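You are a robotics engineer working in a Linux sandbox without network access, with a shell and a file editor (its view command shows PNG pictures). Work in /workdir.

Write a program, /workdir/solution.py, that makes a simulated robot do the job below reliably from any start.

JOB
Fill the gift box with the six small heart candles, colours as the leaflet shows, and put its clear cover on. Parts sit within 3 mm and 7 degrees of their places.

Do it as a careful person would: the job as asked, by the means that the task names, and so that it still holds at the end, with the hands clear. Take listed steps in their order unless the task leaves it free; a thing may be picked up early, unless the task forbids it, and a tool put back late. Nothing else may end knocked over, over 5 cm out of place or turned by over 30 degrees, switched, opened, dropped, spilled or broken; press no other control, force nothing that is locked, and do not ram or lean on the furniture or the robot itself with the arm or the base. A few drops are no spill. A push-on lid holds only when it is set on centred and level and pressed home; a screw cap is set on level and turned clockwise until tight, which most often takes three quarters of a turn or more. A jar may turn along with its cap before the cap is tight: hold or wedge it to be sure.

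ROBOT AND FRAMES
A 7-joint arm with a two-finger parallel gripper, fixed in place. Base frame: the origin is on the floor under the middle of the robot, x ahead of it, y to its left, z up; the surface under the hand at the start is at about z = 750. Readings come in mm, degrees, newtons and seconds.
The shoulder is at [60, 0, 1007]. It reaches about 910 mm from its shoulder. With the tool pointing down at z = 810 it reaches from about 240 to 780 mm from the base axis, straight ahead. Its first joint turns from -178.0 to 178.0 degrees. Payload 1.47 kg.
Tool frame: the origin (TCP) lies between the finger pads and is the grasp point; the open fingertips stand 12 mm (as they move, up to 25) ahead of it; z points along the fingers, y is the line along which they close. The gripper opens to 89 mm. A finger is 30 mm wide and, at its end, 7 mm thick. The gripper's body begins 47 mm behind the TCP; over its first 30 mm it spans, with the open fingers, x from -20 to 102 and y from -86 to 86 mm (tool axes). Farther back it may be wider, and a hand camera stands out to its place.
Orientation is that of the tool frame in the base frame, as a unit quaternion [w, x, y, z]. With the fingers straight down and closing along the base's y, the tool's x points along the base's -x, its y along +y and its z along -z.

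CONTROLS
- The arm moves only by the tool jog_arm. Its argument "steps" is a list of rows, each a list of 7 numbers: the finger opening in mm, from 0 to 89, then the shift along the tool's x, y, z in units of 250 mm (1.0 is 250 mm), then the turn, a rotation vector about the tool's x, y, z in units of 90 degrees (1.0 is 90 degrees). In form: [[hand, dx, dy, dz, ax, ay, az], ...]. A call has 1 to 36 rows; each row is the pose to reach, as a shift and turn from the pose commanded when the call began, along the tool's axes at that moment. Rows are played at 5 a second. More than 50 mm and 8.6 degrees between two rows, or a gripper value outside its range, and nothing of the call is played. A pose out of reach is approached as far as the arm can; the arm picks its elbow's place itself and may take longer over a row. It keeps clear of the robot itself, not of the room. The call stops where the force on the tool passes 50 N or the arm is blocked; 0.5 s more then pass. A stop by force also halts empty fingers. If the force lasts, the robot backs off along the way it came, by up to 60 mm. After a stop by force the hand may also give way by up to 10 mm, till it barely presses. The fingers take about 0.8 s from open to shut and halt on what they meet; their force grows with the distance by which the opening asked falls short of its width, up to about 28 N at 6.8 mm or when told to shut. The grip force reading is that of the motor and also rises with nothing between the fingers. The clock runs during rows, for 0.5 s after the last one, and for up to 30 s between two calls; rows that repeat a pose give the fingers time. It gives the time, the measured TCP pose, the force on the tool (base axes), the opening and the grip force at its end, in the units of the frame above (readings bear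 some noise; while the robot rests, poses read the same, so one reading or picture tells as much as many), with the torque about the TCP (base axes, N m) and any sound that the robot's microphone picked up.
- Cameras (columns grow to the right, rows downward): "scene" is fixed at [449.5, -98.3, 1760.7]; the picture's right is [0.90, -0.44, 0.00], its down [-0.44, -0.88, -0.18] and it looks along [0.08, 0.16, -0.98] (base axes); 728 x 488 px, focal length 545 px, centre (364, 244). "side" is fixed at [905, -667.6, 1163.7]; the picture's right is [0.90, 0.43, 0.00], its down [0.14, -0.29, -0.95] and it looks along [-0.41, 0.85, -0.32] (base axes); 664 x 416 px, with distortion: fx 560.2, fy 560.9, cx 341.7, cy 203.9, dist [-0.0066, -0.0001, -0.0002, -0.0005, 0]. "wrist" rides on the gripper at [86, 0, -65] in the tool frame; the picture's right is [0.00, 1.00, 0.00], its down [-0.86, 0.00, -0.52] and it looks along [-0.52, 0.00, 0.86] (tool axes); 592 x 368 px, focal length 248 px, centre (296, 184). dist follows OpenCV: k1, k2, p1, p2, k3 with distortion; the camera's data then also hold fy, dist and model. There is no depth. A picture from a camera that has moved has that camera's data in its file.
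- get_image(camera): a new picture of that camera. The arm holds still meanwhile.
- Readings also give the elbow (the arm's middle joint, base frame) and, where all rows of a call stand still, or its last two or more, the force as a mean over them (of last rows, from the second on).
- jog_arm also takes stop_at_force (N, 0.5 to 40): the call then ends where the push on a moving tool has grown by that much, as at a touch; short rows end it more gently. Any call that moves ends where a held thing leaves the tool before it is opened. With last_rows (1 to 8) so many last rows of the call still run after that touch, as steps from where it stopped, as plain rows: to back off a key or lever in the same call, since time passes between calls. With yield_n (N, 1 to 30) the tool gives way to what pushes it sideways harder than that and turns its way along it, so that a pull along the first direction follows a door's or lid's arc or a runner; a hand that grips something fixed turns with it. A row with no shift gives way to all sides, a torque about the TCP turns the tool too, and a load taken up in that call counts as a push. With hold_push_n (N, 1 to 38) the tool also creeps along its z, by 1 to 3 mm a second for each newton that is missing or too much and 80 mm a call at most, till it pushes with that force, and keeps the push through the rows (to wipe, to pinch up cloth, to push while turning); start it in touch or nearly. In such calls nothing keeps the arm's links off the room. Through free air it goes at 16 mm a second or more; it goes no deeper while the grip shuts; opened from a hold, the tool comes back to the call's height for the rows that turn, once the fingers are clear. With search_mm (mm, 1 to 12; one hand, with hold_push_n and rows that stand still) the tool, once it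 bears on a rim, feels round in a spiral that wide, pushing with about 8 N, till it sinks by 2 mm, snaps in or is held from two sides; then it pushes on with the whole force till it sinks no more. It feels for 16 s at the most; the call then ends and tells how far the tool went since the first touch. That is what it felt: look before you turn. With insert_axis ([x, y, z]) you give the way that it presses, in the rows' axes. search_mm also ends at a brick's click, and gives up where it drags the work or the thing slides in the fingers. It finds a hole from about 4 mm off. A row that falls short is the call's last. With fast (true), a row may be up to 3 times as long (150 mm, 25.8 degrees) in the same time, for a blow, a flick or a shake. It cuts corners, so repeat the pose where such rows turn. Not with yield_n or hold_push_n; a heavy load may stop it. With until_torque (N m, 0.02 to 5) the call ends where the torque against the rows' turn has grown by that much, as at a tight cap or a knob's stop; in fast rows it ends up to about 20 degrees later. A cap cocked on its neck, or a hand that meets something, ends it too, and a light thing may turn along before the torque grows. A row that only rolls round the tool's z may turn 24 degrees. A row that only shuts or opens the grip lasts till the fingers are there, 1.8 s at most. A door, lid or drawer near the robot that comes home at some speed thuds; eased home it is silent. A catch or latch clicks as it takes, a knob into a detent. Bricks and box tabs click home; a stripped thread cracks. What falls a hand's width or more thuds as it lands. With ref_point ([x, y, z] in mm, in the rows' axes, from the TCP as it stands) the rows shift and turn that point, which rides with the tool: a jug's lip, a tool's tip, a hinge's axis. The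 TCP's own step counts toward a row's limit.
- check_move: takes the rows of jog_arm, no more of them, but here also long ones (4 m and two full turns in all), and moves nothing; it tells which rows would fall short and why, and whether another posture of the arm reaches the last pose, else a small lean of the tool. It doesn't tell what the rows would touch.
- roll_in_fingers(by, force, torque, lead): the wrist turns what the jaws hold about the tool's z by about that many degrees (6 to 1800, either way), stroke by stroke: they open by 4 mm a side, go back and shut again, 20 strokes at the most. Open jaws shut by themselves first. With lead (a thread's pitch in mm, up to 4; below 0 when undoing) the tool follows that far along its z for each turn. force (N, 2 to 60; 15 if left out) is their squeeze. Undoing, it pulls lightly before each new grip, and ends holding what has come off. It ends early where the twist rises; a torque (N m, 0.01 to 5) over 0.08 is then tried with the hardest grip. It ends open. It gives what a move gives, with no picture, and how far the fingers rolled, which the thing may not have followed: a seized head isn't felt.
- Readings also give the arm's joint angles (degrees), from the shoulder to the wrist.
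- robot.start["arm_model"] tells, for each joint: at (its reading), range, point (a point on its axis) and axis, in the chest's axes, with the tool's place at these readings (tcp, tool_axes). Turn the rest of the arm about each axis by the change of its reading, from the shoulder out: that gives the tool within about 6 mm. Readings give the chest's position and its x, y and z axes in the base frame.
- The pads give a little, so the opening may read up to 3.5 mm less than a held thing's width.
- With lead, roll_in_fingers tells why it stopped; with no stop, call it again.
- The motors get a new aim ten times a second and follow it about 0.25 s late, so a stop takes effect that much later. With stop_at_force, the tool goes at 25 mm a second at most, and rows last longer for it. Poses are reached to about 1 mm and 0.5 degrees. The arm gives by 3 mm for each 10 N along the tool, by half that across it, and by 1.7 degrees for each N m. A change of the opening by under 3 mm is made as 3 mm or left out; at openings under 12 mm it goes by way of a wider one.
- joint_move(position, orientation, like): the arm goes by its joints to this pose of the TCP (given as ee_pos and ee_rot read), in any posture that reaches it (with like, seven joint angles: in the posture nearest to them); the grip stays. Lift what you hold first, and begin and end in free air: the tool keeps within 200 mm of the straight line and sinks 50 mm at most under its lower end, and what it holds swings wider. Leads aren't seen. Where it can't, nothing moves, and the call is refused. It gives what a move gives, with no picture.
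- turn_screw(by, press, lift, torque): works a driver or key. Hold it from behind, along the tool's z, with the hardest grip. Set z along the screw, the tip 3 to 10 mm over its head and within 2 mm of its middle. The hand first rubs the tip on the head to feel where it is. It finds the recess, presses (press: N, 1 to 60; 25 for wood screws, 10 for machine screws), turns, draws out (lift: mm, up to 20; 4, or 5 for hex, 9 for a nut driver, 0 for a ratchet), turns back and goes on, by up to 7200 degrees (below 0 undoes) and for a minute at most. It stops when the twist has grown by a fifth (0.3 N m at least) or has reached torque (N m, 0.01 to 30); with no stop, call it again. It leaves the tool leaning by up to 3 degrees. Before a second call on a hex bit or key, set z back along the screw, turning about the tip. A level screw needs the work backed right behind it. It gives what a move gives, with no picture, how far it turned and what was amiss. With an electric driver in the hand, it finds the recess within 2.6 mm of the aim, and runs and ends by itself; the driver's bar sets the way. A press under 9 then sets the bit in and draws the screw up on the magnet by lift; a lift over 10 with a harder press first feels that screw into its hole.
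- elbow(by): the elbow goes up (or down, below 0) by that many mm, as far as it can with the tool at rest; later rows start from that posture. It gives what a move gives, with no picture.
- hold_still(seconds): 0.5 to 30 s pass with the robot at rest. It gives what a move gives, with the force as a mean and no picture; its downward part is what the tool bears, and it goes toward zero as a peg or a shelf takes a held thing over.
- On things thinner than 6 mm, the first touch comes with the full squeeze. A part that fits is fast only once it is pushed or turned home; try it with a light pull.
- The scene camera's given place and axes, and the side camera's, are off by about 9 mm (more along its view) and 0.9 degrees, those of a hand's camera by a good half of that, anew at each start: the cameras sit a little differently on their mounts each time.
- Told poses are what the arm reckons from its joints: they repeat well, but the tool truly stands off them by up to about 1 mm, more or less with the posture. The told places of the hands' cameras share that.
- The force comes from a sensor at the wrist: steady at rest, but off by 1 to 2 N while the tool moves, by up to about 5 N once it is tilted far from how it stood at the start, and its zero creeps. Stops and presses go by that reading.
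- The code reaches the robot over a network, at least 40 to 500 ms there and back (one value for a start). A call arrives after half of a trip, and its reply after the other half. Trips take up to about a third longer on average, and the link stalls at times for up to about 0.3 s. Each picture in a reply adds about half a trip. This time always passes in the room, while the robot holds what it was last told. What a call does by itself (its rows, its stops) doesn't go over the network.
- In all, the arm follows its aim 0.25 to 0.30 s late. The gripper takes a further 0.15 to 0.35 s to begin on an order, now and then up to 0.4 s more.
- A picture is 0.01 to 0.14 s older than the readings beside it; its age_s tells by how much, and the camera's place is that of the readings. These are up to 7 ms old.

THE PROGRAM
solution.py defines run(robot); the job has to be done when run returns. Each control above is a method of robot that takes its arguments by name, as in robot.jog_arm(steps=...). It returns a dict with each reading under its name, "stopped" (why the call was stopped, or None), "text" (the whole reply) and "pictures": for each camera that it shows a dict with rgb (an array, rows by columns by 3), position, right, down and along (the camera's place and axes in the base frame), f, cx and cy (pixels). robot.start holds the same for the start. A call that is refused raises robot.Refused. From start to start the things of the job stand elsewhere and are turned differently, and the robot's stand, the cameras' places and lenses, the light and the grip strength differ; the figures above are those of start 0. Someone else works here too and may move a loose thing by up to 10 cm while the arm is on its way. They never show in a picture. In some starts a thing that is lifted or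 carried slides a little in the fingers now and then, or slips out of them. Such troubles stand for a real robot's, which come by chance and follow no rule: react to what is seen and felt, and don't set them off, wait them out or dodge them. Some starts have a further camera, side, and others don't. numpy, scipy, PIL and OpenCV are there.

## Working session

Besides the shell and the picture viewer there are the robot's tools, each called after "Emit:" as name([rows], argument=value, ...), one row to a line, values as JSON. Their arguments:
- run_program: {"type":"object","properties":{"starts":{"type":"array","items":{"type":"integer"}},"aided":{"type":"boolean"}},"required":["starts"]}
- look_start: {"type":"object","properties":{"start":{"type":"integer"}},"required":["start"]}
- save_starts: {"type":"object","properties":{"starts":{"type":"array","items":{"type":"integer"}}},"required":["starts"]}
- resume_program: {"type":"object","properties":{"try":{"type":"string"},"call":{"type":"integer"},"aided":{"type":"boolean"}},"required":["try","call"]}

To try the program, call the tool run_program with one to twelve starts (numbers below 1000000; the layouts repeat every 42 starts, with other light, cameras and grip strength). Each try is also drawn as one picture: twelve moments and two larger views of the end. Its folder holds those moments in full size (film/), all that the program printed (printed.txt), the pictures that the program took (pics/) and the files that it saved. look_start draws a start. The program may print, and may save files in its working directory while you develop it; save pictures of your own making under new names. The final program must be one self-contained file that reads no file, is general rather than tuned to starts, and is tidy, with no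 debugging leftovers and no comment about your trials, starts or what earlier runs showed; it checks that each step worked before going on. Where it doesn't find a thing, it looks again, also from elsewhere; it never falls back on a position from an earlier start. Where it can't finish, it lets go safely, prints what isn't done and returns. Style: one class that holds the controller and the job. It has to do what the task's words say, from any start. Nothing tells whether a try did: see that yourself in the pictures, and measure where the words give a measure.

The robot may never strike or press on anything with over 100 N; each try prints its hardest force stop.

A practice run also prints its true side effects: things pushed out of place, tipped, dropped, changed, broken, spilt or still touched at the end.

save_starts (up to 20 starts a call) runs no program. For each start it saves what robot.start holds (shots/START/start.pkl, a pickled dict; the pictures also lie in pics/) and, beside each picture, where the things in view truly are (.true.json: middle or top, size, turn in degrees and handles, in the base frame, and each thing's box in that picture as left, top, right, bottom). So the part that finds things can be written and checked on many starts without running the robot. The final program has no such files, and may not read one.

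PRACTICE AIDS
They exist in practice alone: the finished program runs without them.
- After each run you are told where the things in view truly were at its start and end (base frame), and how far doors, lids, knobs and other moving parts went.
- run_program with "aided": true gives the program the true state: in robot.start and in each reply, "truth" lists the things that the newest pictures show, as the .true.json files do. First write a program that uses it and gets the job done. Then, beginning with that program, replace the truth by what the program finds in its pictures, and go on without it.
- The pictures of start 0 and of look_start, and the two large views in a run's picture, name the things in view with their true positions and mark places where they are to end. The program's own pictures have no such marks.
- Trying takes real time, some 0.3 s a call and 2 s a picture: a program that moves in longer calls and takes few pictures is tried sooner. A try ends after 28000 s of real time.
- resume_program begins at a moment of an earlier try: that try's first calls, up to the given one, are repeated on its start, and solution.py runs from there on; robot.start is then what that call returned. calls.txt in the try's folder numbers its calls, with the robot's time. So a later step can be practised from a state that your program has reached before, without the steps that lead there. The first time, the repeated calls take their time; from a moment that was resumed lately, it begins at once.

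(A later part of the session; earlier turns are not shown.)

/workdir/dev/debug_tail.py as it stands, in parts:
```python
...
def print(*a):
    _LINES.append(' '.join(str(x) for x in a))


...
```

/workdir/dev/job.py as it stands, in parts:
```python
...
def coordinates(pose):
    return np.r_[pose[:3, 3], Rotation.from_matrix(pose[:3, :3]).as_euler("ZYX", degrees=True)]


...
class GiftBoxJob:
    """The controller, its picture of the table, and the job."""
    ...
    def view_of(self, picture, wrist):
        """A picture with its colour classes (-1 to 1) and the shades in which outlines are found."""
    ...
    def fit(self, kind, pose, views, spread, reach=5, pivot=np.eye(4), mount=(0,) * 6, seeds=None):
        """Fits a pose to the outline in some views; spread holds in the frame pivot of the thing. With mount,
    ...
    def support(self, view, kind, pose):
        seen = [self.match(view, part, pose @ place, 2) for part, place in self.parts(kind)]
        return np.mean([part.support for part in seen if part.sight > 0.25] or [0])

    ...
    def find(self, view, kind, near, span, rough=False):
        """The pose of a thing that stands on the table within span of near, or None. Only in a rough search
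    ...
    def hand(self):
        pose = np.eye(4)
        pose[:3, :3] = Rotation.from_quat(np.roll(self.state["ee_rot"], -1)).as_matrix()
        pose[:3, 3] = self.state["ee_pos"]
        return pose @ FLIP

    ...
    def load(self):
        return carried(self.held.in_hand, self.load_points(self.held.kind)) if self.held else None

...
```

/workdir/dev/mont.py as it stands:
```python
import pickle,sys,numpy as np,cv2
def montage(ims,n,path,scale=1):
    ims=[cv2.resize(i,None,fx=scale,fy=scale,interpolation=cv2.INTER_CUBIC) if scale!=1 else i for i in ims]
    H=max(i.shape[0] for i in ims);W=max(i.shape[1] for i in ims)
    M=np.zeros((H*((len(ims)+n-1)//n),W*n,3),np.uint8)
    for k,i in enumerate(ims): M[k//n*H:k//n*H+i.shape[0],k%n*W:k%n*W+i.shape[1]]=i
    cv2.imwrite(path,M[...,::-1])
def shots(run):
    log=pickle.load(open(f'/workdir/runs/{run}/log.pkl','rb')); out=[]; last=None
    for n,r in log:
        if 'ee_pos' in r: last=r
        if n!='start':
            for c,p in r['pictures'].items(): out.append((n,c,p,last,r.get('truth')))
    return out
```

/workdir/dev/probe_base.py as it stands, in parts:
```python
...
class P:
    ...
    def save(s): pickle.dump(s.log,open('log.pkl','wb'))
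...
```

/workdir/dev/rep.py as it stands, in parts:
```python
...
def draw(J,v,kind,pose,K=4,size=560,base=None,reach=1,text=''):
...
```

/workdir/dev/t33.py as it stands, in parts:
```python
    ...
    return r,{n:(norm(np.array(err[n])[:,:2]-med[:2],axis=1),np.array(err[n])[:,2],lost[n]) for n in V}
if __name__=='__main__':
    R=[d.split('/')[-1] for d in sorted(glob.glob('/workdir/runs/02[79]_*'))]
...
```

```bash
cd /workdir && python3 - <<'E'
from PIL import Image, ImageDraw
import glob
d='/workdir/runs/032_start840034/pics/'
ns=[96,100,122,127,141,145,156,160,173,177,185,187]
W=Image.new('RGB',(592*3,368*4))
for i,n in enumerate(ns):
    f=glob.glob(d+f'{n:03d}_*.png')[0]; im=Image.open(f).convert('RGB').resize((592,368)); ImageDraw.Draw(im).text((5,5),str(n),fill='yellow'); W.paste(im,(i%3*592,i//3*368))
W.save('/workdir/dev/v/m840034.png')
E
sed -n 1035,1065p solution.py; sed -n 1,135p solution.py; cat dev/rep.py; cat dev/build.sh
```

```text
            return
        if sum(self.way_round(view, "box", pose) for view in views) < 0:
            pose = pose @ pose_of(yaw=180)
        self.box.pose, self.box.sure, self.calibrated = pose, True, True
        for view in views:
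            self.take_in(view)

    def prepare(self):
        """Finds the parts, calibrates the wrist camera and reads the leaflet."""
        for twist in (0, 20, -20, 40):
            with self.recovery("box"):
                self.survey(lambda: self.box.pose is not None and self.leaflet.pose is not None)
                if self.box.pose is not None:
                    self.calibrate(twist)
            if self.calibrated:
                break
        else:
            raise RuntimeError("the box could not be found and measured")
        for yaw in (0, -50, 50, 0):
            with self.recovery("leaflet"):
                if not self.pockets and self.leaflet.pose is not None:
                    self.visit(carried(self.leaflet.pose, on_sheet([(0, -18)]))[0], 280, yaw, 40)
                    self.observe()
                if not self.pockets and not self.leaflet.sure:
                    self.survey(lambda: self.leaflet.pose is not None)
        if not self.pockets:
            raise RuntimeError("the leaflet could not be read")

    def confirm(self, thing, attempt=0):
        """Looks at a thing from near by and from several sides, until it is measured, flat or askew."""
        kind, here = thing.kind, self.unwound(self.hand)[3] - self.heading(self.hand[:3, 3])
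"""Fill the heart gift box as its leaflet shows and put the clear cover on.

Lengths are in mm, angles in degrees. A pose is a 4 x 4 matrix in the base frame. A thing's origin
is the middle of its underside, and hearts point toward their -y. The hand's frame is the tool's,
turned so that z runs up the fingers; its x points toward the wrist camera.
"""
from contextlib import contextmanager, suppress
from copy import copy
from itertools import product
from types import SimpleNamespace

import cv2
import numpy as np
from numpy.linalg import inv, norm
from scipy.interpolate import CubicSpline
from scipy.spatial.transform import Rotation

TABLE = 750.0
COLOURS = ("red", "purple", "teal")

# The parts. The heart's outline is its radius by the angle from the cleft.
BASE, INSERT, POCKET_FLOOR = (224, 154, 5), (212, 142, 19), 9
POCKETS = [(x, y) for y in (32.8, -35.2) for x in (-70, 0, 70)]
HEART = CubicSpline(
    [0, 12, 24, 33, 42, 52, 65, 80, 100, 120, 140, 160, 170, 180],
    [18.23, 20.19, 23.96, 26.64, 27.86, 27.32, 25.07, 22.28, 19.49, 18.01, 17.99, 19.45, 20.94, 22.4])
CANDLE_WIDTH, CANDLE_HEIGHT, BEVEL, WICK = 47, 22.6, 1.4, 33
COVER, COVER_SEAT, RIBBON, BOW = (219, 149, 42), 5, 12, (50, 29, 60)

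# The leaflet, across and up its sheet from the middle heart of the plan's upper row. It stands
# before the wall, which is more than WALL behind that heart; a clear rack of toys stands to its left.
LEAN, PLAN_RISE, WALL = 60, 90, 142
RACK, RACK_HEIGHT = ((-900, -580), (40, WALL)), 160
SHEET, PLAN_FRAME = (-345, 75, -83, 214), (-60.5, 60.5, -61.5, 21.5)
PLAN_HEARTS = [(x, y) for y in (0, -37) for x in (-38, 0, 38)]

# The arm.
UPPER_ARM, FOREARM, FOREARM_BEND, WRIST_LENGTH, WRIST_OFFSET = 297.7, 351.2, 12.75, 246.8, 76.0
FLIP = np.diag([1.0, -1.0, -1.0, 1.0])
WIDE_OPEN, HOVER = 89.0, 45.0

# The map of the table, and the expected error of a pose (x, y, z, turns about them) before a fit.
CELL, CELLS = 2.0, 640
FLAT, SHIFTED, FREE = (20, 20, 0, 0, 0, 20), (1, 1, 0, 0, 0, 0.5), (20, 20, 20, 10, 10, 20)
LEVEL, LOOSE, SETTLED = (20, 20, 2, 0, 0, 20), (3, 1, 5, 1, 5, 3), (2, 2, 1, 2, 2, 2)
NEARBY, MOUNT = (2, 2, 1, 0, 0, 0.5), (6, 6, 6, 0.7, 0.7, 0.7)
NUDGES = [(0, 0), (0, 0), (0, -2), (2, 0), (0, 2), (-2, 0)]


def pose_of(x=0, y=0, z=0, yaw=0, pitch=0, roll=0):
    """Poses from coordinates, which may be arrays."""
    values = np.stack(np.broadcast_arrays(x, y, z, yaw, pitch, roll), -1).astype(float)
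    flat = values.reshape(-1, 6)
    poses = np.tile(np.eye(4), (len(flat), 1, 1))
    poses[:, :3, :3] = Rotation.from_euler("ZYX", flat[:, 3:], degrees=True).as_matrix()
    poses[:, :3, 3] = flat[:, :3]
    return poses.reshape(values.shape[:-1] + (4, 4))


def coordinates(pose):
    return np.r_[pose[:3, 3], Rotation.from_matrix(pose[:3, :3]).as_euler("ZYX", degrees=True)]


def yaw_of(pose):
    return np.degrees(np.arctan2(pose[1, 0], pose[0, 0]))


def carried(pose, points):
    """Points of a frame in its parent frame."""
    return points @ np.swapaxes(pose[..., :3, :3], -1, -2) + pose[..., None, :3, 3]


def raised(pose, by):
    return pose_of(z=by) @ pose


def on_table(pose):
    return pose_of(*pose[:2, 3], TABLE, yaw_of(pose))


def apart(a, b):
    """Distance and angle between two poses."""
    turn = Rotation.from_matrix(a[:3, :3].T @ b[:3, :3]).magnitude()
    return norm(a[:3, 3] - b[:3, 3]), np.degrees(turn)


def within(a, b, distance, angle):
    return all(np.less(apart(a, b), (distance, angle)))


def lean_of(poses):
    """The angle between a pose's z and the upright."""
    return np.degrees(np.arccos(np.clip(poses[..., 2, 2], -1, 1)))


def unit(vectors):
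    return vectors / (norm(vectors, axis=-1, keepdims=True) + 1e-12)


def dot(a, b):
    return (a * b).sum(-1, keepdims=True)


def at_height(points, z):
    points = np.asarray(points, float)
    return np.c_[points[:, :2], np.broadcast_to(z, len(points))]


def rectangle(length, width):
    return np.array([(1, 1), (-1, 1), (-1, -1), (1, -1)]) * (length / 2, width / 2)


def block(*spans, step=14):
    """Points on the surface of a block given by its spans in x, y and z."""
    axes = [np.linspace(a, b, int(np.ceil(abs(b - a) / step)) + 1) for a, b in spans]
    points = np.array(list(product(*axes)))
    return points[np.isclose(points[..., None], spans).any((1, 2))]


def lattice(middle, span, rise, step):
    """Points round a middle, up to span aside and up to rise above and below."""
    flat, upright = (np.arange(-(size // step), size // step + 1) * step for size in (span, rise))
    return middle + np.stack(np.meshgrid(flat, flat, upright), -1).reshape(-1, 3)


def stroke(a, b, outward, count):
    """Samples of a straight edge; each row holds a point, the tangent and the outward side."""
    a, b = np.array(a, float), np.array(b, float)
    points = a + (b - a) * (np.arange(count)[:, None] + 1) / (count + 1)
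    return np.hstack([points, np.tile(np.r_[unit(b - a), outward], (count, 1))])


def border(corners, count):
    """Samples of the edges of a flat rectangle."""
    return np.vstack([stroke(a, b, unit((a + b) / 2 - corners.mean(0)), count)
import sys,pickle,glob,numpy as np,cv2
from types import SimpleNamespace
import job as JB
from job import *
from mont import montage
np.set_printoptions(precision=1,suppress=True,linewidth=200)
def load(run):
    if isinstance(run,int) or run.isdigit(): run=glob.glob(f'/workdir/runs/{int(run):03d}_*')[0].split('/')[-1]
    D=pickle.load(open(f'/workdir/runs/{run}/log.pkl','rb')); return D
def restore(D,e,mount=True):
    J=GiftBoxJob(SimpleNamespace(start=D['start'],Refused=KeyError)); J.state=e['state']; J.mount=e['mount']; J.calibrated=not np.allclose(e['mount'],np.eye(4))
    T=[J.thing(k,p) for k,p,s,h in e['things']]
    for t,x in zip(T,e['things']): t.sure=x[2]
    for t,x in zip(T,e.get('more',[])): t.askew,t.seen_from=x
    J.box,J.cover,J.leaflet=T[:3]; J.candles=T[3:]; J.seat.filled=e['covered']; J.table=D['table'].copy()
    J.pockets=[J.place(c,x,y,POCKET_FLOOR) for c,(x,y) in zip(e['plan'] or [],POCKETS)]
    for p,f in zip(J.pockets,e['filled']): p.filled=f
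    if e['held']:
        k,p,s,h=e['held']; J.held=J.cover if k=='cover' else J.thing(k,p); J.held.taken=J.held.in_hand=h
    p=dict(e['picture']); p['rgb']=cv2.imdecode(p['rgb'],1)
    v=J.view_of(p,e['wrist']); v.rgb=p['rgb']
    return J,v
def at(D,n): return [e for e in D['log'] if e['n']==n][0]
def draw(J,v,kind,pose,K=4,size=560,base=None,reach=1,text=''):
    E=J.outline(kind,(inv(pose)@J.camera(v))[:3,3]); u=J.project(v,carried(pose,E[:,:3])); m=J.match(v,kind,pose,reach)
    c=J.project(v,carried(pose,np.array([[0,0,dict(box=19,cover=42).get(kind,12.)]])))[0]
    M=np.array([[K,0,size/2-K*c[0]],[0,K,size/2-K*c[1]]],float)
    src=v.rgb if base is None else base
    src=(src*(0.6+0.4*v.open[...,None])).astype(np.uint8)
    im=cv2.warpAffine(src,M,(size,size),flags=cv2.INTER_CUBIC)
    for p in u: cv2.circle(im,tuple(np.round(M@[*p,1]).astype(int)),1,(255,255,0),-1)
    for p in m.pixels: cv2.circle(im,tuple(np.round(M@[*p,1]).astype(int)),1,(0,255,0),-1)
    cv2.putText(im,f'{text} sup{m.support:.2f} sight{m.sight:.2f}',(5,15),0,.5,(255,255,255))
    return im
def truth_pose(J,e,kind,near):
    name=dict(box='heart gift box').get(kind,kind)
    t=min([t for t in e['truth'] if name in t['name']],key=lambda t:norm(np.array(t['centre'])-near))
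    return pose_of(*t['centre'][:2],t['centre'][2]-dict(box=9,cover=30).get(kind,12),t['yaw']),t
#!/bin/bash
cd /workdir/dev
if [ "$1" = final ]; then cp job.py ../solution.py; else cat job.py debug_tail.py > ../solution.py; fi
[ "$1" = verbose ] && sed -i 's/^VERBOSE = False/VERBOSE = True/' ../solution.py
[ "$1" = drops ] && sed -i "s/^DROPS = 0/DROPS = ${2:-1}/" ../solution.py
python -c "import ast;ast.parse(open('/workdir/solution.py').read())" && wc -l ../solution.py
```

View /workdir/dev/v/m840034.png

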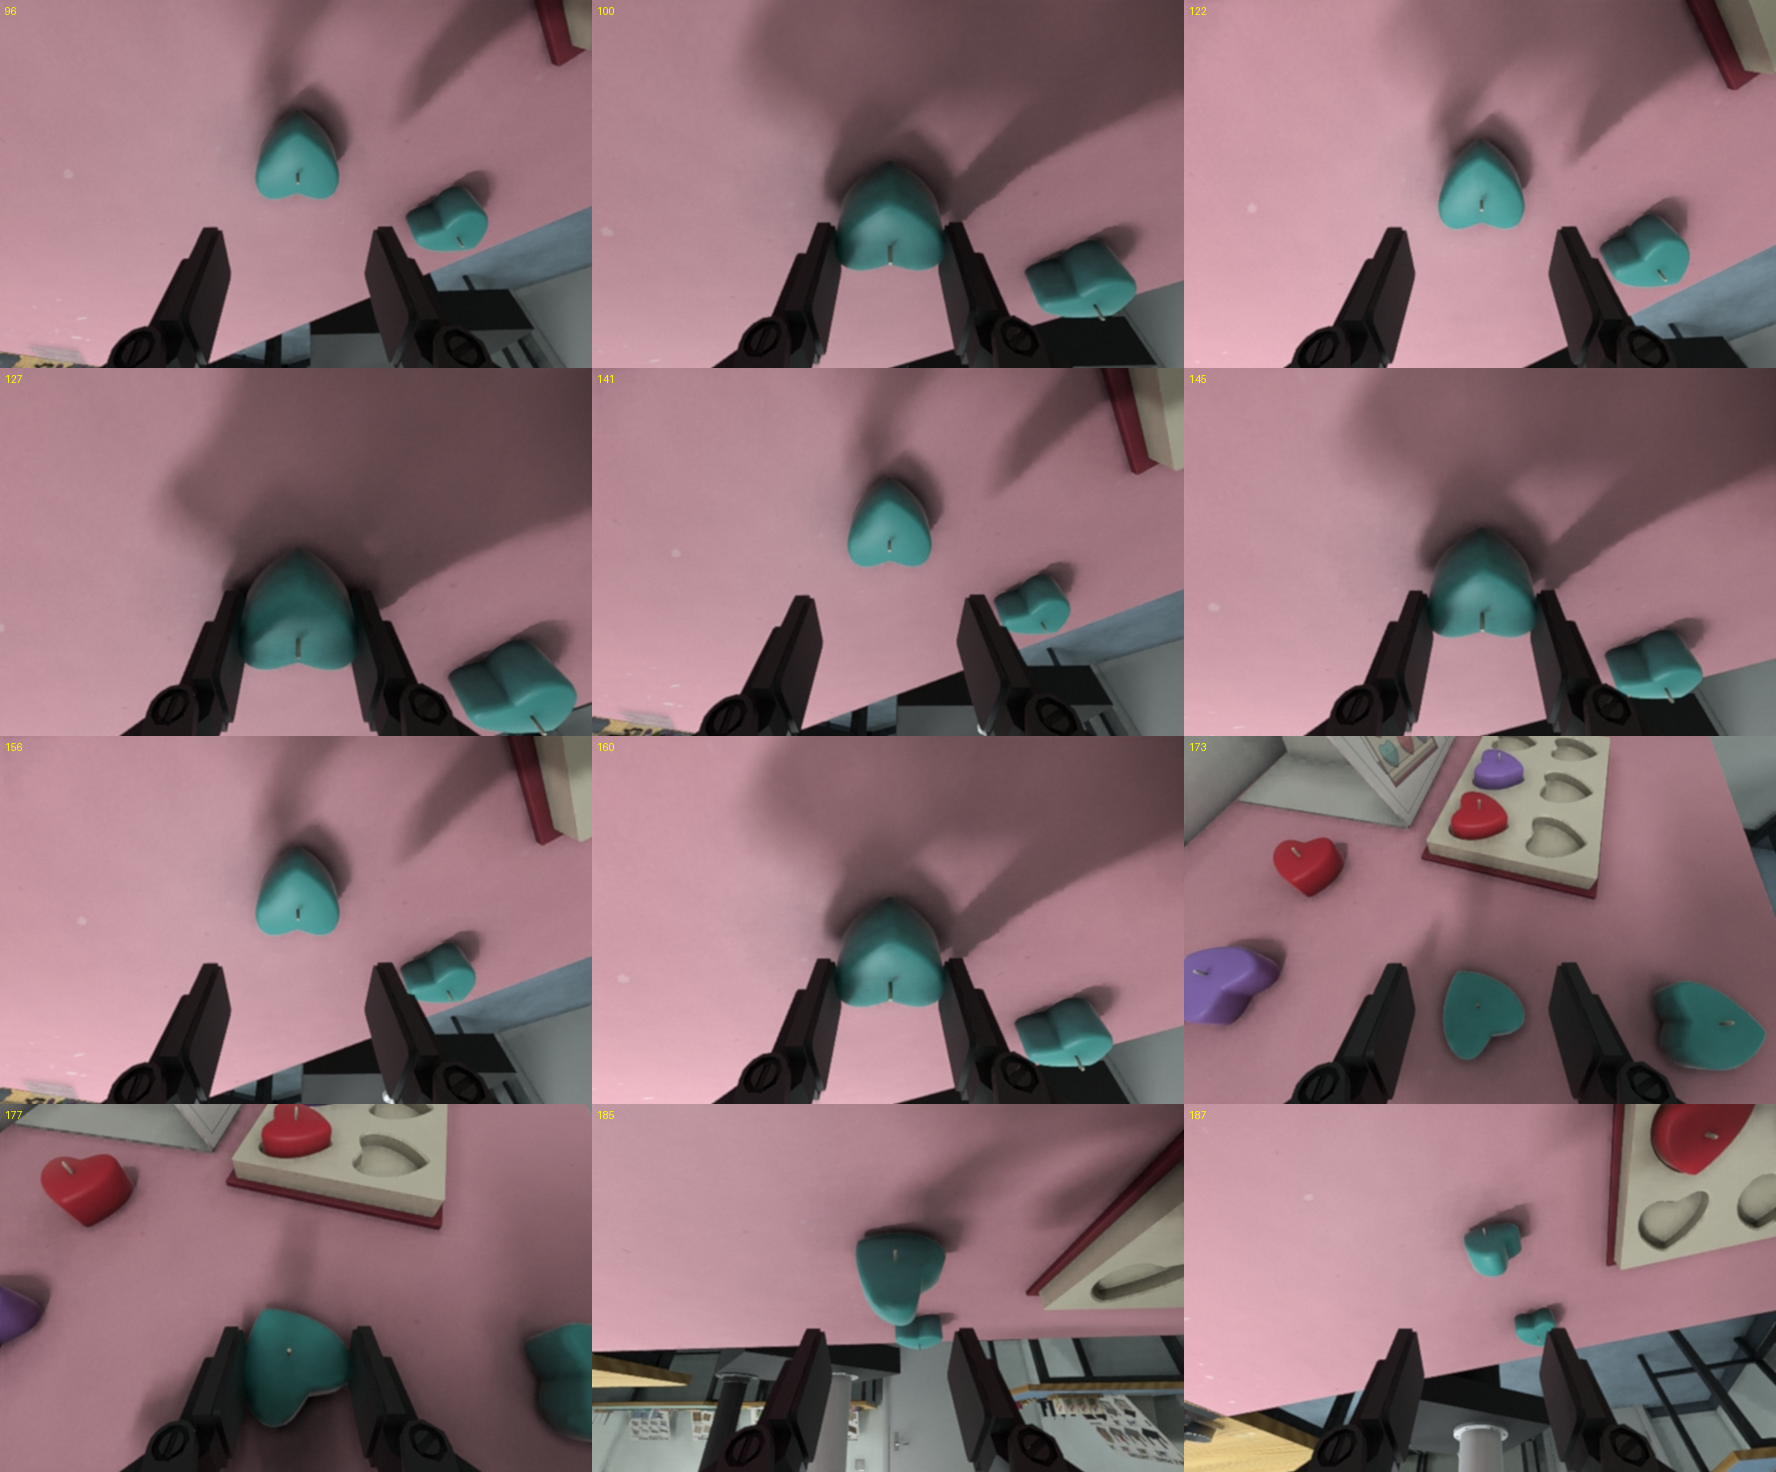

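```bash
cd /workdir && sed -n 160,445p solution.py; sed -n 1252,1300p solution.py; cat runs/032_start840034/pics/100_wrist.json
```

```text
def capsized(pose):
    """The pose of a candle that fills the same space with its other face up."""
    return pose @ pose_of(z=CANDLE_HEIGHT, pitch=180)


def fingertip(opening):
    """How far the fingertips stand ahead of the TCP."""
    return np.interp(opening, [0, 15, 30, 45, 55, 70, 89], [24.3, 25, 25, 23.4, 22.1, 18.7, 12.3])


class GiftBoxJob:
    """The controller, its picture of the table, and the job."""

    def __init__(self, robot):
        self.robot = robot
        self.troubles = RuntimeError, robot.Refused
        self.state = robot.start
        self.opening = WIDE_OPEN
        chest = np.array(self.state["chest axes"]).T
        self.shoulder = self.state["chest position"] + chest @ self.state["arm_model"]["point"][1]
        self.lens = inv(self.hand) @ self.told_pose(self.state["pictures"]["wrist"])
        self.mount = np.eye(4)
        self.calibrated, self.setbacks = False, 0

        scene = self.told_pose(self.state["pictures"]["scene"])
        self.middle = self.on_level(scene[:3, 3], scene[:3, 2], TABLE)
        span = (np.arange(CELLS) - CELLS / 2) * CELL
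        self.cells = np.stack(np.meshgrid(span, span, [0]), -1)[:, :, 0] + self.middle
        self.table = np.zeros((CELLS, CELLS), np.uint8)

        self.box, self.cover, self.leaflet = map(self.thing, ("box", "cover", "leaflet"))
        self.candles, self.held = [], None
        self.pockets, self.seat = [], self.place("cover", 0, 0, COVER_SEAT)

    @staticmethod
    def thing(kind, pose=None):
        """Something loose. It is sure once the wrist camera has measured it, askew if not flat on the table;
        checks counts how often it had to be looked at closely where it lies. While it is held, in_hand is its
        pose in the hand's frame, and taken what that was at first."""
        return SimpleNamespace(kind=kind, pose=pose, sure=False, askew=False, seen_from=None, checks=0,
                               in_hand=None, taken=None)

    @staticmethod
    def place(kind, *position):
        """Where a part belongs, in the box's frame."""
        return SimpleNamespace(kind=kind, pose=pose_of(*position), filled=False)

    def goal(self, place):
        return self.box.pose @ place.pose

    @property
    def filled(self):
        return [pocket for pocket in self.pockets if pocket.filled]

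    @staticmethod
    def name(kind):
        return f"{kind} candle" if kind in COLOURS else kind

    # ---- Pictures ----

    @staticmethod
    def told_pose(picture):
        pose = np.eye(4)
        axes = np.array([picture["right"], picture["down"], picture["along"]]).T
        pose[:3, :3], pose[:3, 3] = Rotation.from_matrix(axes).as_matrix(), picture["position"]
        return pose

    @staticmethod
    def on_level(origin, ray, z):
        return origin + ray * (z - origin[2]) / ray[2]

    def camera(self, view):
        return view.told @ self.mount if view.wrist else view.told

    def look(self, camera="wrist"):
        return self.view_of(self.robot.get_image(camera=camera)["pictures"][camera], camera == "wrist")

    def view_of(self, picture, wrist):
        """A picture with its colour classes (-1 to 1) and the shades in which outlines are found."""
        image = cv2.GaussianBlur(np.asarray(picture["rgb"], np.float32), (0, 0), 0.6) + 8
        green = image[..., 1]
        warm, blue, light = np.log(image[..., 0] / green), np.log(image[..., 2] / green), image.max(2)

        def both(*margins):
            return np.clip(np.min(margins, 0) / 0.05, -1, 1).astype(np.float32)

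        lit = (light - 36) / 100
        classes = dict(
            red=both(warm - 0.58, blue + 0.12, lit), teal=both(-0.3 - warm, 0.12 - blue, lit),
            purple=both(blue - 0.19, warm - 0.02, 0.5 - warm, lit), warm=both(warm - 0.17, lit),
            pale=both(0.17 - warm, warm + 0.14, 0.06 - blue, lit - 0.15),
            table=both(warm - 0.17, 0.55 - warm, blue + 0.1, 0.2 - blue, lit))
        inks = [both(warm - 0.42, lit), both(blue - 0.09, 0.42 - warm, warm + 0.08, lit), both(-0.2 - warm, lit)]
        classes["ink"] = np.max(inks, 0)
        shades = dict(red=warm / 0.8, teal=-warm, purple=blue / 0.4, leaflet=-warm / 0.4,
                      box=(green - 0.4 * image[..., 0]) / 39, cover=-green / 50)
        view = SimpleNamespace(
            wrist=wrist, told=self.told_pose(picture), f=picture["f"], image=image, classes=classes, inks=inks,
            shades=shades, centre=np.array([picture["cx"], picture["cy"]]) - 0.5, open=np.ones_like(green))
        if wrist:
            view.hand = view.told @ inv(self.lens)
            for part in self.finger_parts(self.state["grip_width"]):
                self.blank(view, view.open, carried(view.hand, part), 4)
        return view

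    def project(self, view, points):
        camera = self.camera(view)
        local = (points - camera[:3, 3]) @ camera[:3, :3]
        pixels = view.f * local[..., :2] / np.maximum(local[..., 2:], 1) + view.centre
        return np.clip(pixels, -1e4, 1e4)

    def blank(self, view, mask, points, margin):
        """Clears the part of a mask that a convex body covers."""
        hull = cv2.convexHull(np.round(self.project(view, points)).astype(np.int32))
        cv2.fillConvexPoly(mask, hull, 0)
        cv2.polylines(mask, [hull], True, 0, 2 * margin)

    @staticmethod
    def sample(image, pixels):
        """Values at pixels; 0 outside the picture."""
        grid = pixels.astype(np.float32).reshape(-1, pixels.shape[-2], 2)
        return cv2.remap(image, grid, None, cv2.INTER_LINEAR).reshape(pixels.shape[:-1] + image.shape[2:])

    # ---- Finding things in a picture ----

    @staticmethod
    def outline(kind, eye):
        """Samples of the edges by which a thing is measured, as seen from eye (in its frame)."""
        if kind == "box":
            top = border(at_height(rectangle(*INSERT[:2]), INSERT[2]), 30)
            foot = top[dot(top[:, 6:], eye - top[:, :3])[:, 0] > 0]
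            foot[:, 2] = BASE[2]
            return np.vstack([top, foot])
        if kind == "leaflet":
            sheet, frame = (on_sheet([(a, c), (b, c), (b, d), (a, d)]) for a, b, c, d in (SHEET, PLAN_FRAME))
            return np.vstack([border(sheet, 30)[:30], border(frame, 12) * np.repeat([1, 1, -1], 3)])
        if kind == "cover":
            end, side, top = COVER[0] / 2, RIBBON / 2, COVER[2]
            edges = []
            for a, b in product((-1, 1), repeat=2):
                edges += [stroke((a * 32, b * side, top), (a * end, b * side, top), (0, b, 0), 14),
                          stroke((a * end, 0, top), (a * end, b * side, top), (a, 0, 0), 3),
                          stroke((a * end, b * side, 0), (a * end, b * side, top - 14), (0, b, 0), 6),
                          stroke((a * end, 0, 0), (a * end, b * side, 0), (0, 0, -1), 3)]
            return np.vstack(edges)
        points, normals = heart(72)
        points -= BEVEL * normals
        tangents, up = np.cross(normals, (0, 0, 1)), np.array([0.0, 0.0, 1.0])
        facing = dot(normals, eye - points)[:, 0] > 0
        edges = []
        for z, sign in ((BEVEL, -1), (CANDLE_HEIGHT - BEVEL, 1)):
            rim = facing != (sign * (eye[2] - z) > 0)
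            edges.append(np.hstack([at_height(points, z), tangents, normals + sign * up])[rim])
        for k in np.flatnonzero((facing != np.roll(facing, 1)) & (norm(points - (0, 18, 0), axis=1) > 10)):
            edges.append(stroke(points[k], points[k] + CANDLE_HEIGHT * up, normals[k], 3))
        edges = np.vstack(edges)
        across = unit(np.cross(edges[:, 3:6], edges[:, :3] - eye))
        edges[:, 6:] = across * np.sign(dot(across, edges[:, 6:]))
        edges[:, :3] += BEVEL * edges[:, 6:]
        return edges

    def probes(self, kind, eye):
        """Groups of points of a thing with the colour class that they show (or lack) and a weight."""
        if kind == "box":
            def rings(*grown):
                return np.vstack([border(at_height(rectangle(INSERT[0] + by, INSERT[1] + by), INSERT[2]),
                                         5)[:, :3] for by in grown])
            return [(rings(-8, -22), "pale", 0.5), (rings(20, 40), "warm", 0.5)]
        if kind == "cover":
            along = [-104, -90, -75, -60, -45, 45, 60, 75, 90, 104]
            ribbon = at_height([(x, 0) for x in along], COVER[2])
            beside = at_height([*product(along, (-15, 15)), (-124, 0), (124, 0)], COVER[2])
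            bow = at_height(list(product((-14, 14), (-8, 8))), COVER[2] + 8)
            return [(ribbon, "red", 0.45), (beside, "red", -0.35), (bow, "red", 0.2)]
        if kind == "leaflet":
            left, right, foot, _ = SHEET
            across = np.linspace(left + 15, right - 10, 12)
            paper = on_sheet([*product(across, (foot + 8, 45)), *product((-19, 19), (-50, -30, 10))])
            before = on_sheet([(x, -PLAN_RISE) for x in across]) - (0, 10, 0)
            frame = on_sheet([*product((-40, 0, 40), (-60, 20)), *product((-59, 59), (-40, 0))])
            return [(on_sheet(PLAN_HEARTS), "ink", 0.35), (paper, "pale", 0.35), (before, "pale", -0.2),
                    (frame, "warm", 0.1)]
        edges = self.outline(kind, eye)[::2]
        return [(edges[:, :3] - 3 * edges[:, 6:], kind, 0.5), (edges[:, :3] + 3 * edges[:, 6:], kind, -0.5)]

    def search(self, views, kind, places, turns):
        """Scores and poses, the best first: for each turn the best of the places for the thing's mark."""
        mark, colour = self.mark(kind)
        classes = [{name: image * view.open for name, image in view.classes.items()} for view in views]
        shown = sum(np.concatenate([self.sample(shows[colour], self.project(view, part[:, None]))[:, 0]
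                                    for part in np.array_split(places, 8)]) for view, shows in zip(views, classes))
        places, found = places[shown >= min(shown.max(), 0.01)], []
        for turn in turns if shown.max() > 0 else ():
            score = 0
            for view, shows in zip(views, classes):
                eye = (self.camera(view)[:3, 3] - places.mean(0)) @ turn[:3, :3] + mark
                for points, name, weight in self.probes(kind, eye):
                    pixels = self.project(view, places[:, None] + carried(turn, points - mark))
                    score = score + weight * self.sample(shows[name], pixels).mean(1) / len(views)
            found.append((score.max(), pose_of(*places[score.argmax()]) @ turn @ pose_of(*-mark)))
        return sorted(found, key=lambda entry: -entry[0])

    @staticmethod
    def mark(kind):
        """A point on a thing's upright axis and the colour class that it shows from every side."""
        height, colour = dict(box=(INSERT[2], "pale"), cover=(COVER[2] + 6, "red"),
                              leaflet=(on_sheet([(0, 0)])[0, 2], "ink")).get(kind, (12, kind))
        return np.array([0, 0, height], float), colour

    def match(self, view, kind, pose, reach):
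        """Pairs the outline's points with edges within reach. Its sight is the share of the outline that is
        in the picture, its support the share of that which lies on an edge."""
        eye = inv(self.camera(view)) @ pose
        edges = self.outline(kind, inv(eye)[:3, 3])
        points = carried(pose, edges[:, :3])
        local = carried(eye, edges[:, :3])
        across = np.cross(edges[:, 3:6] @ eye[:3, :3].T, local)
        normals = unit((across * np.sign(dot(across, edges[:, 6:] @ eye[:3, :3].T)))[:, :2])
        pixels, zoom = self.project(view, points), view.f / np.maximum(local[:, 2], 1)
        limit = np.clip(reach * zoom, 2.5, 24)[:, None]
        offsets = np.arange(-np.ceil(limit.max()) - 1, np.ceil(limit.max()) + 1.1, 0.5)
        lines = pixels[:, None] + normals[:, None] * offsets[:, None]
        shade, clear = self.sample(view.shades[kind], lines), self.sample(view.open, lines) > 0.99
        if kind in COLOURS and self.calibrated:
            clear[self.over_box(points) & (points[:, 2] < TABLE + INSERT[2] - 1)] = False
        slope = np.where(clear[:, :-2] & clear[:, 2:], shade[:, :-2] - shade[:, 2:], np.nan)
        before, here, after, offsets = slope[:, :-2], slope[:, 1:-1], slope[:, 2:], offsets[2:-2]
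        peaks = np.where((here >= before) & (here > after) & (abs(offsets) <= limit), here, 0)
        index = np.arange(len(edges)), (peaks * (1 - 0.5 * (offsets / limit) ** 2)).argmax(1)
        found, sharp = peaks[index] > 0.05, np.clip(peaks[index] / 0.22, 0, 1)
        bulge = np.where(found, (before - 2 * here + after)[index], -1)
        shift = offsets[index[1]] + np.where(found, (before - after)[index], 0) / bulge / 4
        if kind in COLOURS:
            # A change of hue leans toward the darker side; the mix of the two colours shows the true edge.
            lines = pixels[:, None] + normals[:, None] * (shift[:, None] + np.linspace(-2.5, 2.5, 11))[..., None]
            colours = self.sample(view.image, lines)
            colours -= colours[:, -1:]
            mix = np.clip(dot(colours, colours[:, :1]) / (dot(colours[:, :1], colours[:, :1]) + 1), 0, 1)
            shift += (mix.sum((1, 2)) - 5.5) / 2 * sharp
        sighted = clear[:, 2:-2][:, abs(offsets) <= 2].all(1)
        close = np.exp(-0.5 * (shift * np.maximum(sharp, 0.4) / np.maximum(0.9, 0.6 * zoom)) ** 2)
        return SimpleNamespace(
            points=edges[found, :3], pixels=(pixels + normals * shift[:, None])[found], normals=normals[found],
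            weights=sharp[found] ** 2, sight=sighted.mean(),
            support=(close * found)[sighted].sum() / max(sighted.sum(), 1))

    def fit(self, kind, pose, views, spread, reach=5, pivot=np.eye(4), mount=(0,) * 6, seeds=None):
        """Fits a pose to the outline in some views; spread holds in the frame pivot of the thing. With mount,
        the wrist camera's mount is fitted too, from the edges that seeds (poses in each camera's frame) lie on."""
        scale, moved = np.r_[spread, mount] * np.tile(np.repeat([1, np.pi / 180], 3), 2), np.zeros(12)
        for turn, share in enumerate((1, 1, 1, 0.7, 0.5, 0.3, 0.3, 0.3)):
            hessian, gradient = np.eye(12), moved.copy()
            for (k, view), (part, place) in product(enumerate(views), self.parts(kind)):
                start = self.camera(view) @ seeds[k] if seeds and turn < 6 else pose
                seen = self.match(view, part, start @ place, reach * share)
                if not len(seen.points):
                    continue
                eye, points = inv(self.camera(view)) @ pose @ pivot, carried(inv(pivot) @ place, seen.points)
                local = carried(eye, points)
                rays = local[:, :2] / local[:, 2:]
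                errors = dot(view.f * rays + view.centre - seen.pixels, seen.normals)[:, 0]
                by_place = np.c_[seen.normals, -dot(rays, seen.normals)] * view.f / local[:, 2:]
                by_thing = by_place @ eye[:3, :3]
                slopes = scale * np.c_[by_thing, np.cross(points, by_thing), -by_place, np.cross(by_place, local)]
                weights = seen.weights / (1 + (errors / max(0.7, 2 * np.median(abs(errors)))) ** 2)
                hessian += slopes.T @ (slopes * weights[:, None])
                gradient += slopes.T @ (errors * weights)
            step = -np.linalg.solve(hessian, gradient)
            moved += step
            changes = [pose_of(*part[:3], *np.degrees(part[:2:-1])) for part in np.split(step * scale, 2)]
            pose, self.mount = pose @ pivot @ changes[0] @ inv(pivot), self.mount @ changes[1]
        return pose

    def parts(self, kind):
        """What a thing is measured by. The cover blurs the box's edges, so a full box's candles count too."""
        inside = self.pockets if kind == "box" and len(self.filled) == len(POCKETS) else []
        return [(kind, np.eye(4))] + [(pocket.kind, pocket.pose) for pocket in inside]

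    def support(self, view, kind, pose):
        seen = [self.match(view, part, pose @ place, 2) for part, place in self.parts(kind)]
        return np.mean([part.support for part in seen if part.sight > 0.25] or [0])

    def fits(self, view, kind, pose):
        return self.support(view, kind, pose) > (0.6 if kind in COLOURS else 0.5)

    def held_pose(self, view):
        """How the held thing lies in the fingers; its last pose stands unless another fits clearly better."""
        thing, grip = self.held, inv(self.held.in_hand)
        pivot = pose_of(*carried(grip, np.array([[0, 0, -18.0]]))[0], yaw_of(grip))
        poses = [view.hand @ thing.in_hand]
        poses += [self.fit(thing.kind, raised(poses[0], -by), [view], LOOSE, 5, pivot) for by in (0, 5, 10)]
        scores = np.array([self.support(view, thing.kind, pose) for pose in poses])
        if scores.max() < 0.6:
            raise RuntimeError("it has shifted too far in the fingers")
        pose = poses[np.argmax(scores + (0.12, 0, 0, 0))]
        # One picture tells distance poorly, but the thing cannot have risen in the fingers.
        middle, first = (carried(each, self.mark(thing.kind)[0][None])[0] for each in (pose, view.hand @ thing.taken))
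        eye = self.camera(view)[:3, 3]
        pose = pose_of(*self.on_level(eye, middle - eye, min(middle[2], first[2])) - middle) @ pose
        thing.in_hand = inv(view.hand) @ pose
        return pose

    def release(self):
        thing, self.held = self.held, None
        thing.pose = self.hand @ thing.in_hand
        self.doubt(thing)
        self.set_fingers(self.state["grip_width"] + 7)
        self.shift(raised(self.hand, HOVER))

    def put_down(self, rest):
        """Sets the held thing on the table."""
        thing = self.held
        self.travel(raised(rest, HOVER) @ inv(thing.in_hand))
        self.lower(raised(rest, -12) @ inv(thing.in_hand), 4)
        self.release()
        self.expect(thing, rest)
        self.observe()

    def insert(self, place):
        """Lines the held thing up over its place and seats it, with a nudge aside after each touch on the rim."""
        depth, touches = INSERT[2] - place.pose[2, 3], 0
        self.travel(raised(self.goal(place), depth + 18) @ inv(self.held.in_hand))
        for _ in range(16):
            view = self.observe()
            if not self.box.sure:
                self.confirm(self.box)
                self.travel(raised(self.goal(place), depth + 18) @ inv(self.held.in_hand))
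                continue
            goal = self.goal(place) @ pose_of(*NUDGES[touches])
            pose = self.held_pose(view)
            grasp = inv(pose) @ self.hand
            aside, angle = norm(pose[:2, 3] - goal[:2, 3]), apart(pose, goal)[1]
            if aside > 10 or angle > 10:
                self.travel(raised(goal, depth + 18) @ grasp)
{"position": [606.0, 217.8, 836.9], "right": [-0.0557, -0.9985, 0.0041], "down": [-0.7528, 0.0447, 0.6566], "along": [-0.6558, 0.0335, -0.7542], "f": 247.7, "cx": 296.0, "cy": 184.0, "age_s": 0.036}
```

```bash
cd /workdir/dev && cat > t34.py <<'E'
import json,glob,pickle,sys
from rep import *
from PIL import Image
start=pickle.load(open('/workdir/shots/0/start.pkl','rb'))
def pic(f):
    p=json.load(open(f[:-3]+'json')); p['rgb']=np.array(Image.open(f).convert('RGB')); return p
def job(run):
    s=dict(start); J=GiftBoxJob(SimpleNamespace(start=s,Refused=KeyError)); J.state=dict(s); return J
if __name__=='__main__':
    ims=[]
    for n in (100,127,145,160):
        J=job(0); J.state['grip_width']=46
        p=pic(f'/workdir/runs/032_start840034/pics/{n:03d}_wrist.png'); v=J.view_of(p,True); v.rgb=p['rgb']
        pose=J.find(v,'teal',v.hand[:3,3],15,True)
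        pose=J.fit('teal',pose,[v],(20,20,6,0,0,20))
        print(n,coordinates(pose),J.support(v,'teal',pose))
        ims.append(draw(J,v,'teal',pose,reach=2,text=str(n)))
        sh=np.clip((v.shades['teal']+0.5)*160,0,255).astype(np.uint8)
        ims.append(draw(J,v,'teal',pose,reach=2,base=np.dstack([sh]*3)))
    Image.fromarray(np.vstack([np.hstack(ims[0::2]),np.hstack(ims[1::2])])).save('v/t34.png')
E
python3 t34.py; grep -n -E 'fits\(|support\(' job.py
```

```text
100 [519.8 221.5 752.6  86.9   0.    0. ] 0.6788587359776084
127 [518.  222.4 753.   86.9   0.    0. ] 0.847741689928259
145 [537.2 223.  756.9 -37.5   0.    0. ] 0.3022752811120841
160 [536.1 224.4 753.1  89.5   0.    0. ] 0.451505223496214
439:    def support(self, view, kind, pose):
443:    def fits(self, view, kind, pose):
444:        return self.support(view, kind, pose) > (0.6 if kind in COLOURS else 0.5)
472:                    poses += [fitted] if self.fits(view, kind, fitted) else [pose] if rough else []
473:        return max(poses, key=lambda pose: self.support(view, kind, pose), default=None)
493:        scores = [np.mean([self.support(view, kind, pose) for view in views]) for pose in poses]
566:                pose = other if self.support(view, kind, other) > self.support(view, kind, pose) + 0.05 else pose
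567:        if (thing.sure or kind == "box" and plain) and self.fits(view, kind, pose):
579:            elif pose is not None and abs(score) > 0.4 and self.fits(view, kind, pose):
1025:            if pose is None or self.support(view, "box", pose) < 0.7:
1033:        if min(self.support(view, "box", pose) for view in views) < 0.7:
1225:        if self.support(view, thing.kind, pose) < (0.3 if thing.askew else 0.5):
1245:            if grip.rest is None and not self.fits(view, thing.kind, pose):
1258:        scores = np.array([self.support(view, thing.kind, pose) for pose in poses])
1316:        return self.box.sure and self.fits(view, place.kind, pose) and within(pose, self.goal(place), 2.6, 6)
```

View /workdir/dev/v/t34.png

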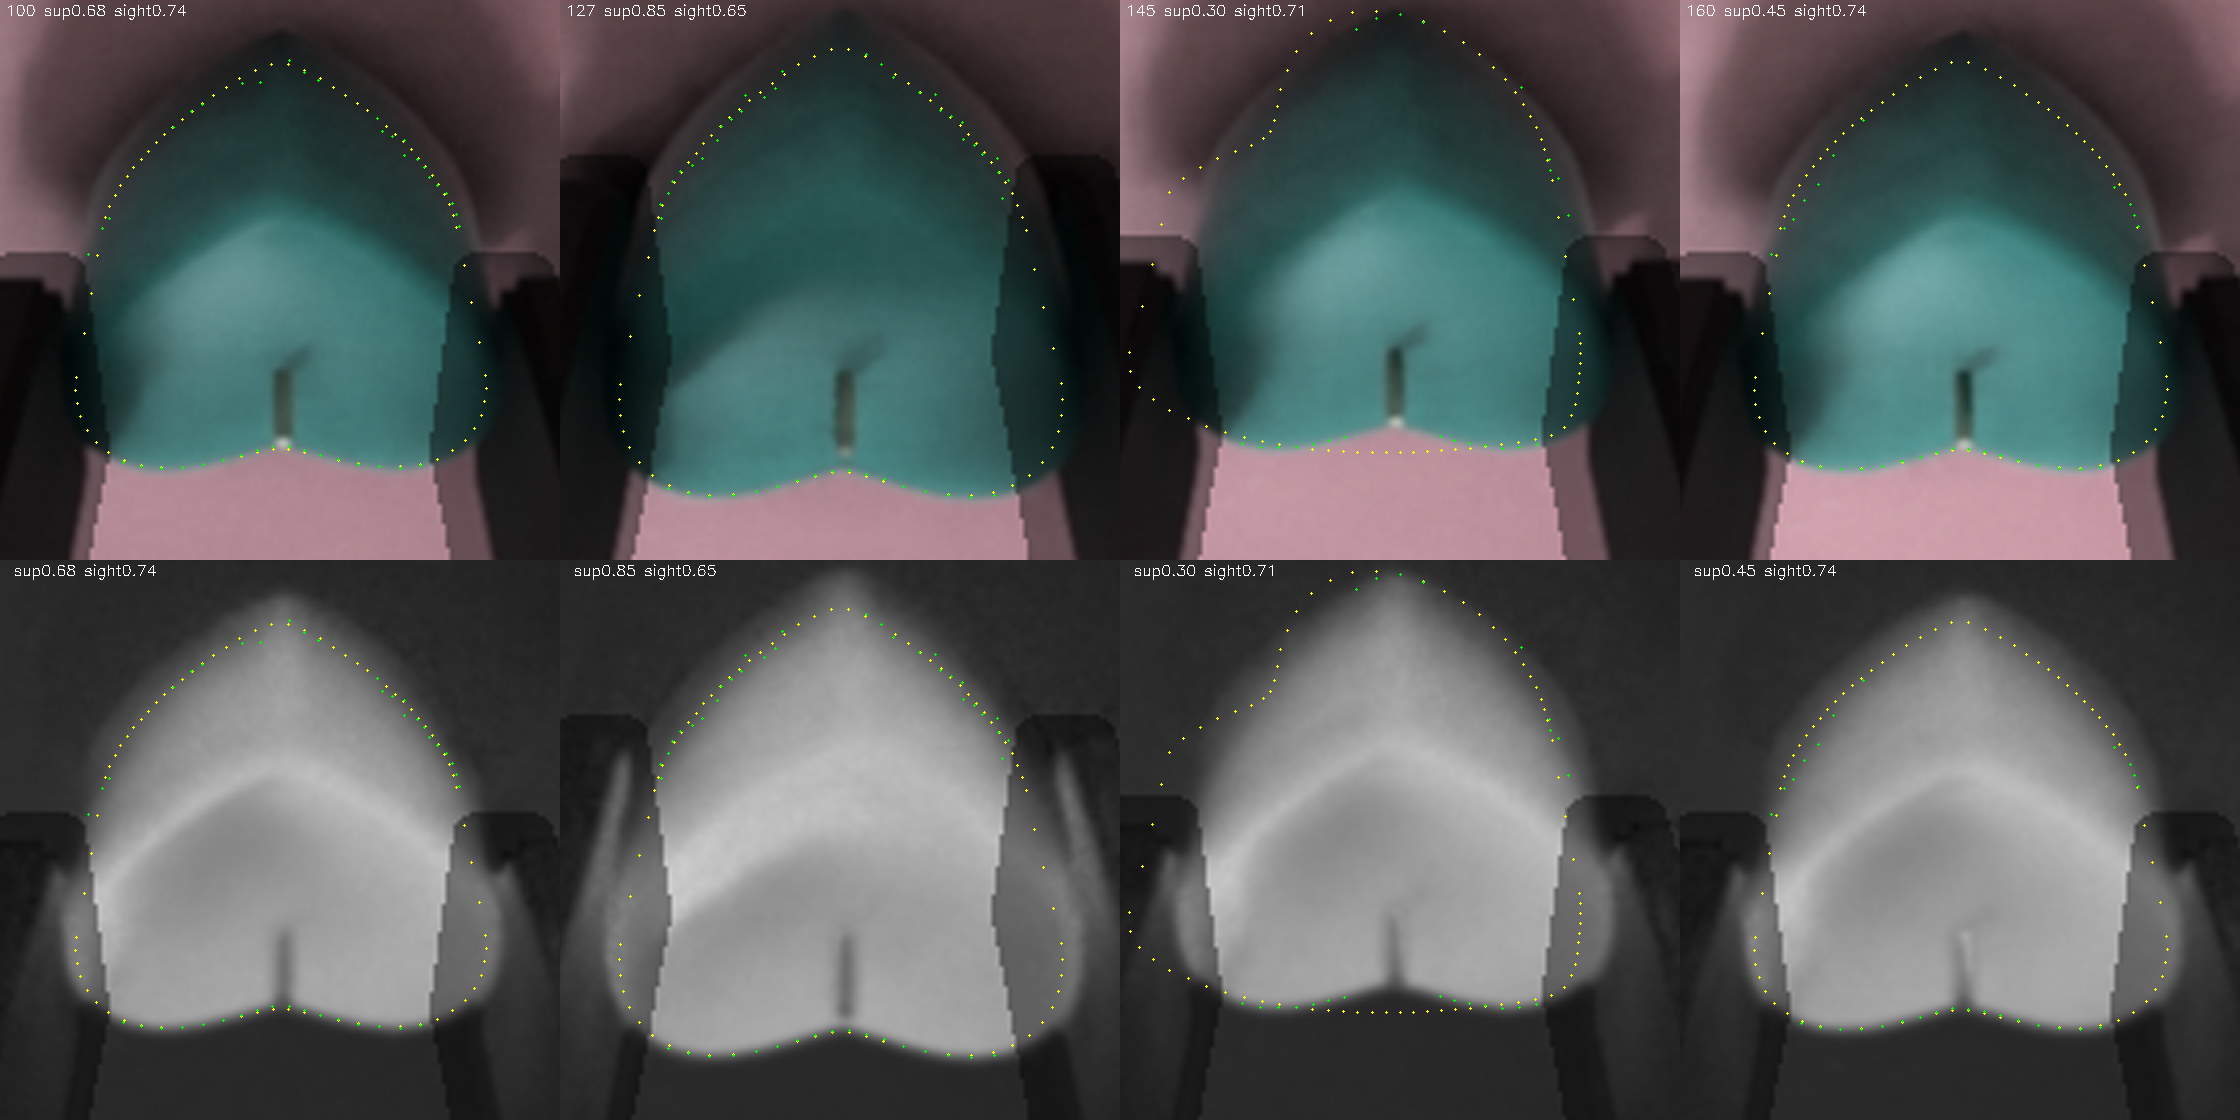

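```bash
cd /workdir/dev && cat > t35.py <<'E'
import json,glob,sys,numpy as np
from PIL import Image, ImageDraw
for run in sys.argv[1:]:
    out=[]
    for f in sorted(glob.glob(f'/workdir/runs/{run}/pics/*_wrist.json')):
        p=json.load(open(f)); out.append(f"{f.split('/')[-1][:3]}:{p['position'][0]:.0f},{p['position'][1]:.0f},{p['position'][2]:.0f}")
    print(run,' '.join(out))
E
python3 t35.py 031_start36 032_start840023
```

```text
031_start36 000:292,-103,1155 006:561,80,1069 008:574,23,995 011:621,87,967 013:490,123,995 017:825,117,1066 020:632,420,956 022:555,460,895 027:555,460,851 033:688,36,888 036:686,37,883 042:688,37,907 045:551,427,939 048:521,266,941 050:527,276,896 055:529,276,851 059:636,-19,888 062:636,-18,881 068:637,-20,906 076:493,307,941 078:437,146,942 081:634,271,896 086:636,273,851 089:477,68,886 093:476,64,879 098:477,64,880 102:478,64,880 108:475,65,910 110:434,311,896 115:431,311,851 119:517,203,886 122:518,205,886 126:519,204,882 131:518,206,882 135:517,206,882 140:516,203,882 144:520,204,881 148:519,207,885 159:546,192,903 164:574,165,941 166:639,313,941 169:547,362,895 173:546,362,851 178:636,87,888 181:637,83,881 185:637,83,878 191:638,82,906 194:438,281,895 199:435,281,851 203:590,32,887 206:590,32,879 212:591,31,905 214:536,369,896 219:534,369,851 222:558,4,886 225:555,4,877 231:555,5,905 232:555,5,905 234:689,78,954 236:788,-38,1025 238:698,-128,1013 242:689,34,927 246:690,35,882 249:487,136,918 252:484,134,910 258:486,135,932
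032_start840023 000:367,245,1116 006:685,60,1064 008:689,-19,995 011:801,25,967 014:700,107,977 018:878,23,1087 021:668,178,961 023:638,130,895 028:638,131,852 032:658,38,888 035:661,36,877 041:661,36,904 044:655,206,962 047:687,373,904 052:686,374,858 056:827,90,895 059:830,93,885 065:830,92,912 068:582,241,865 073:582,239,820 078:721,-53,856 081:723,-52,847 086:723,-50,847 091:723,-52,847 095:722,-54,846 099:725,-52,848 103:726,-53,848 108:725,-50,848 120:611,-196,866 125:615,-214,961 127:768,-128,961 129:586,126,962 132:689,-50,924 136:690,-51,879 144:792,-36,988 147:671,32,961 150:654,-184,962 154:755,-19,892 158:755,-19,847 165:749,-111,882 167:763,-129,961 170:641,-2,960 173:527,-11,917 178:526,-12,873 181:868,24,908 184:869,21,899 190:868,20,928 192:748,-91,896 196:748,-88,851 200:724,121,887 203:725,121,878 208:724,121,905 211:666,-116,896 215:666,-116,852 218:770,71,888 221:770,71,879 227:770,70,906 229:690,153,903 234:692,154,859 237:789,30,896 240:793,31,886 246:792,30,914 247:792,30,914 249:704,153,976 251:861,-175,969 255:860,-178,924 262:554,146,970 264:549,72,1034 266:626,204,1033 269:477,244,1034 271:479,234,927 275:480,234,882 278:790,91,919 281:792,88,910 287:792,89,933
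```

```bash
cd /workdir/dev && python3 - <<'E'
from PIL import Image, ImageDraw
import glob
L=[('031_start36',n) for n in (115,119,122,126,131,135,140,148)]+[('032_start840023',n) for n in (73,78,81,86,91,95,99,108)]
W=Image.new('RGB',(480*4,400*4))
for i,(r,n) in enumerate(L):
    im=Image.open(f'/workdir/runs/{r}/pics/{n:03d}_wrist.png').convert('RGB'); w,h=im.size
    im=im.crop((w//2-120,h//2-70,w//2+120,h//2+130)).resize((480,400),Image.BICUBIC); ImageDraw.Draw(im).text((5,5),f'{r} {n}',fill='yellow'); W.paste(im,(i%4*480,i//4*400))
W.save('v/m2.png')
E
```

```text
(no output)
```

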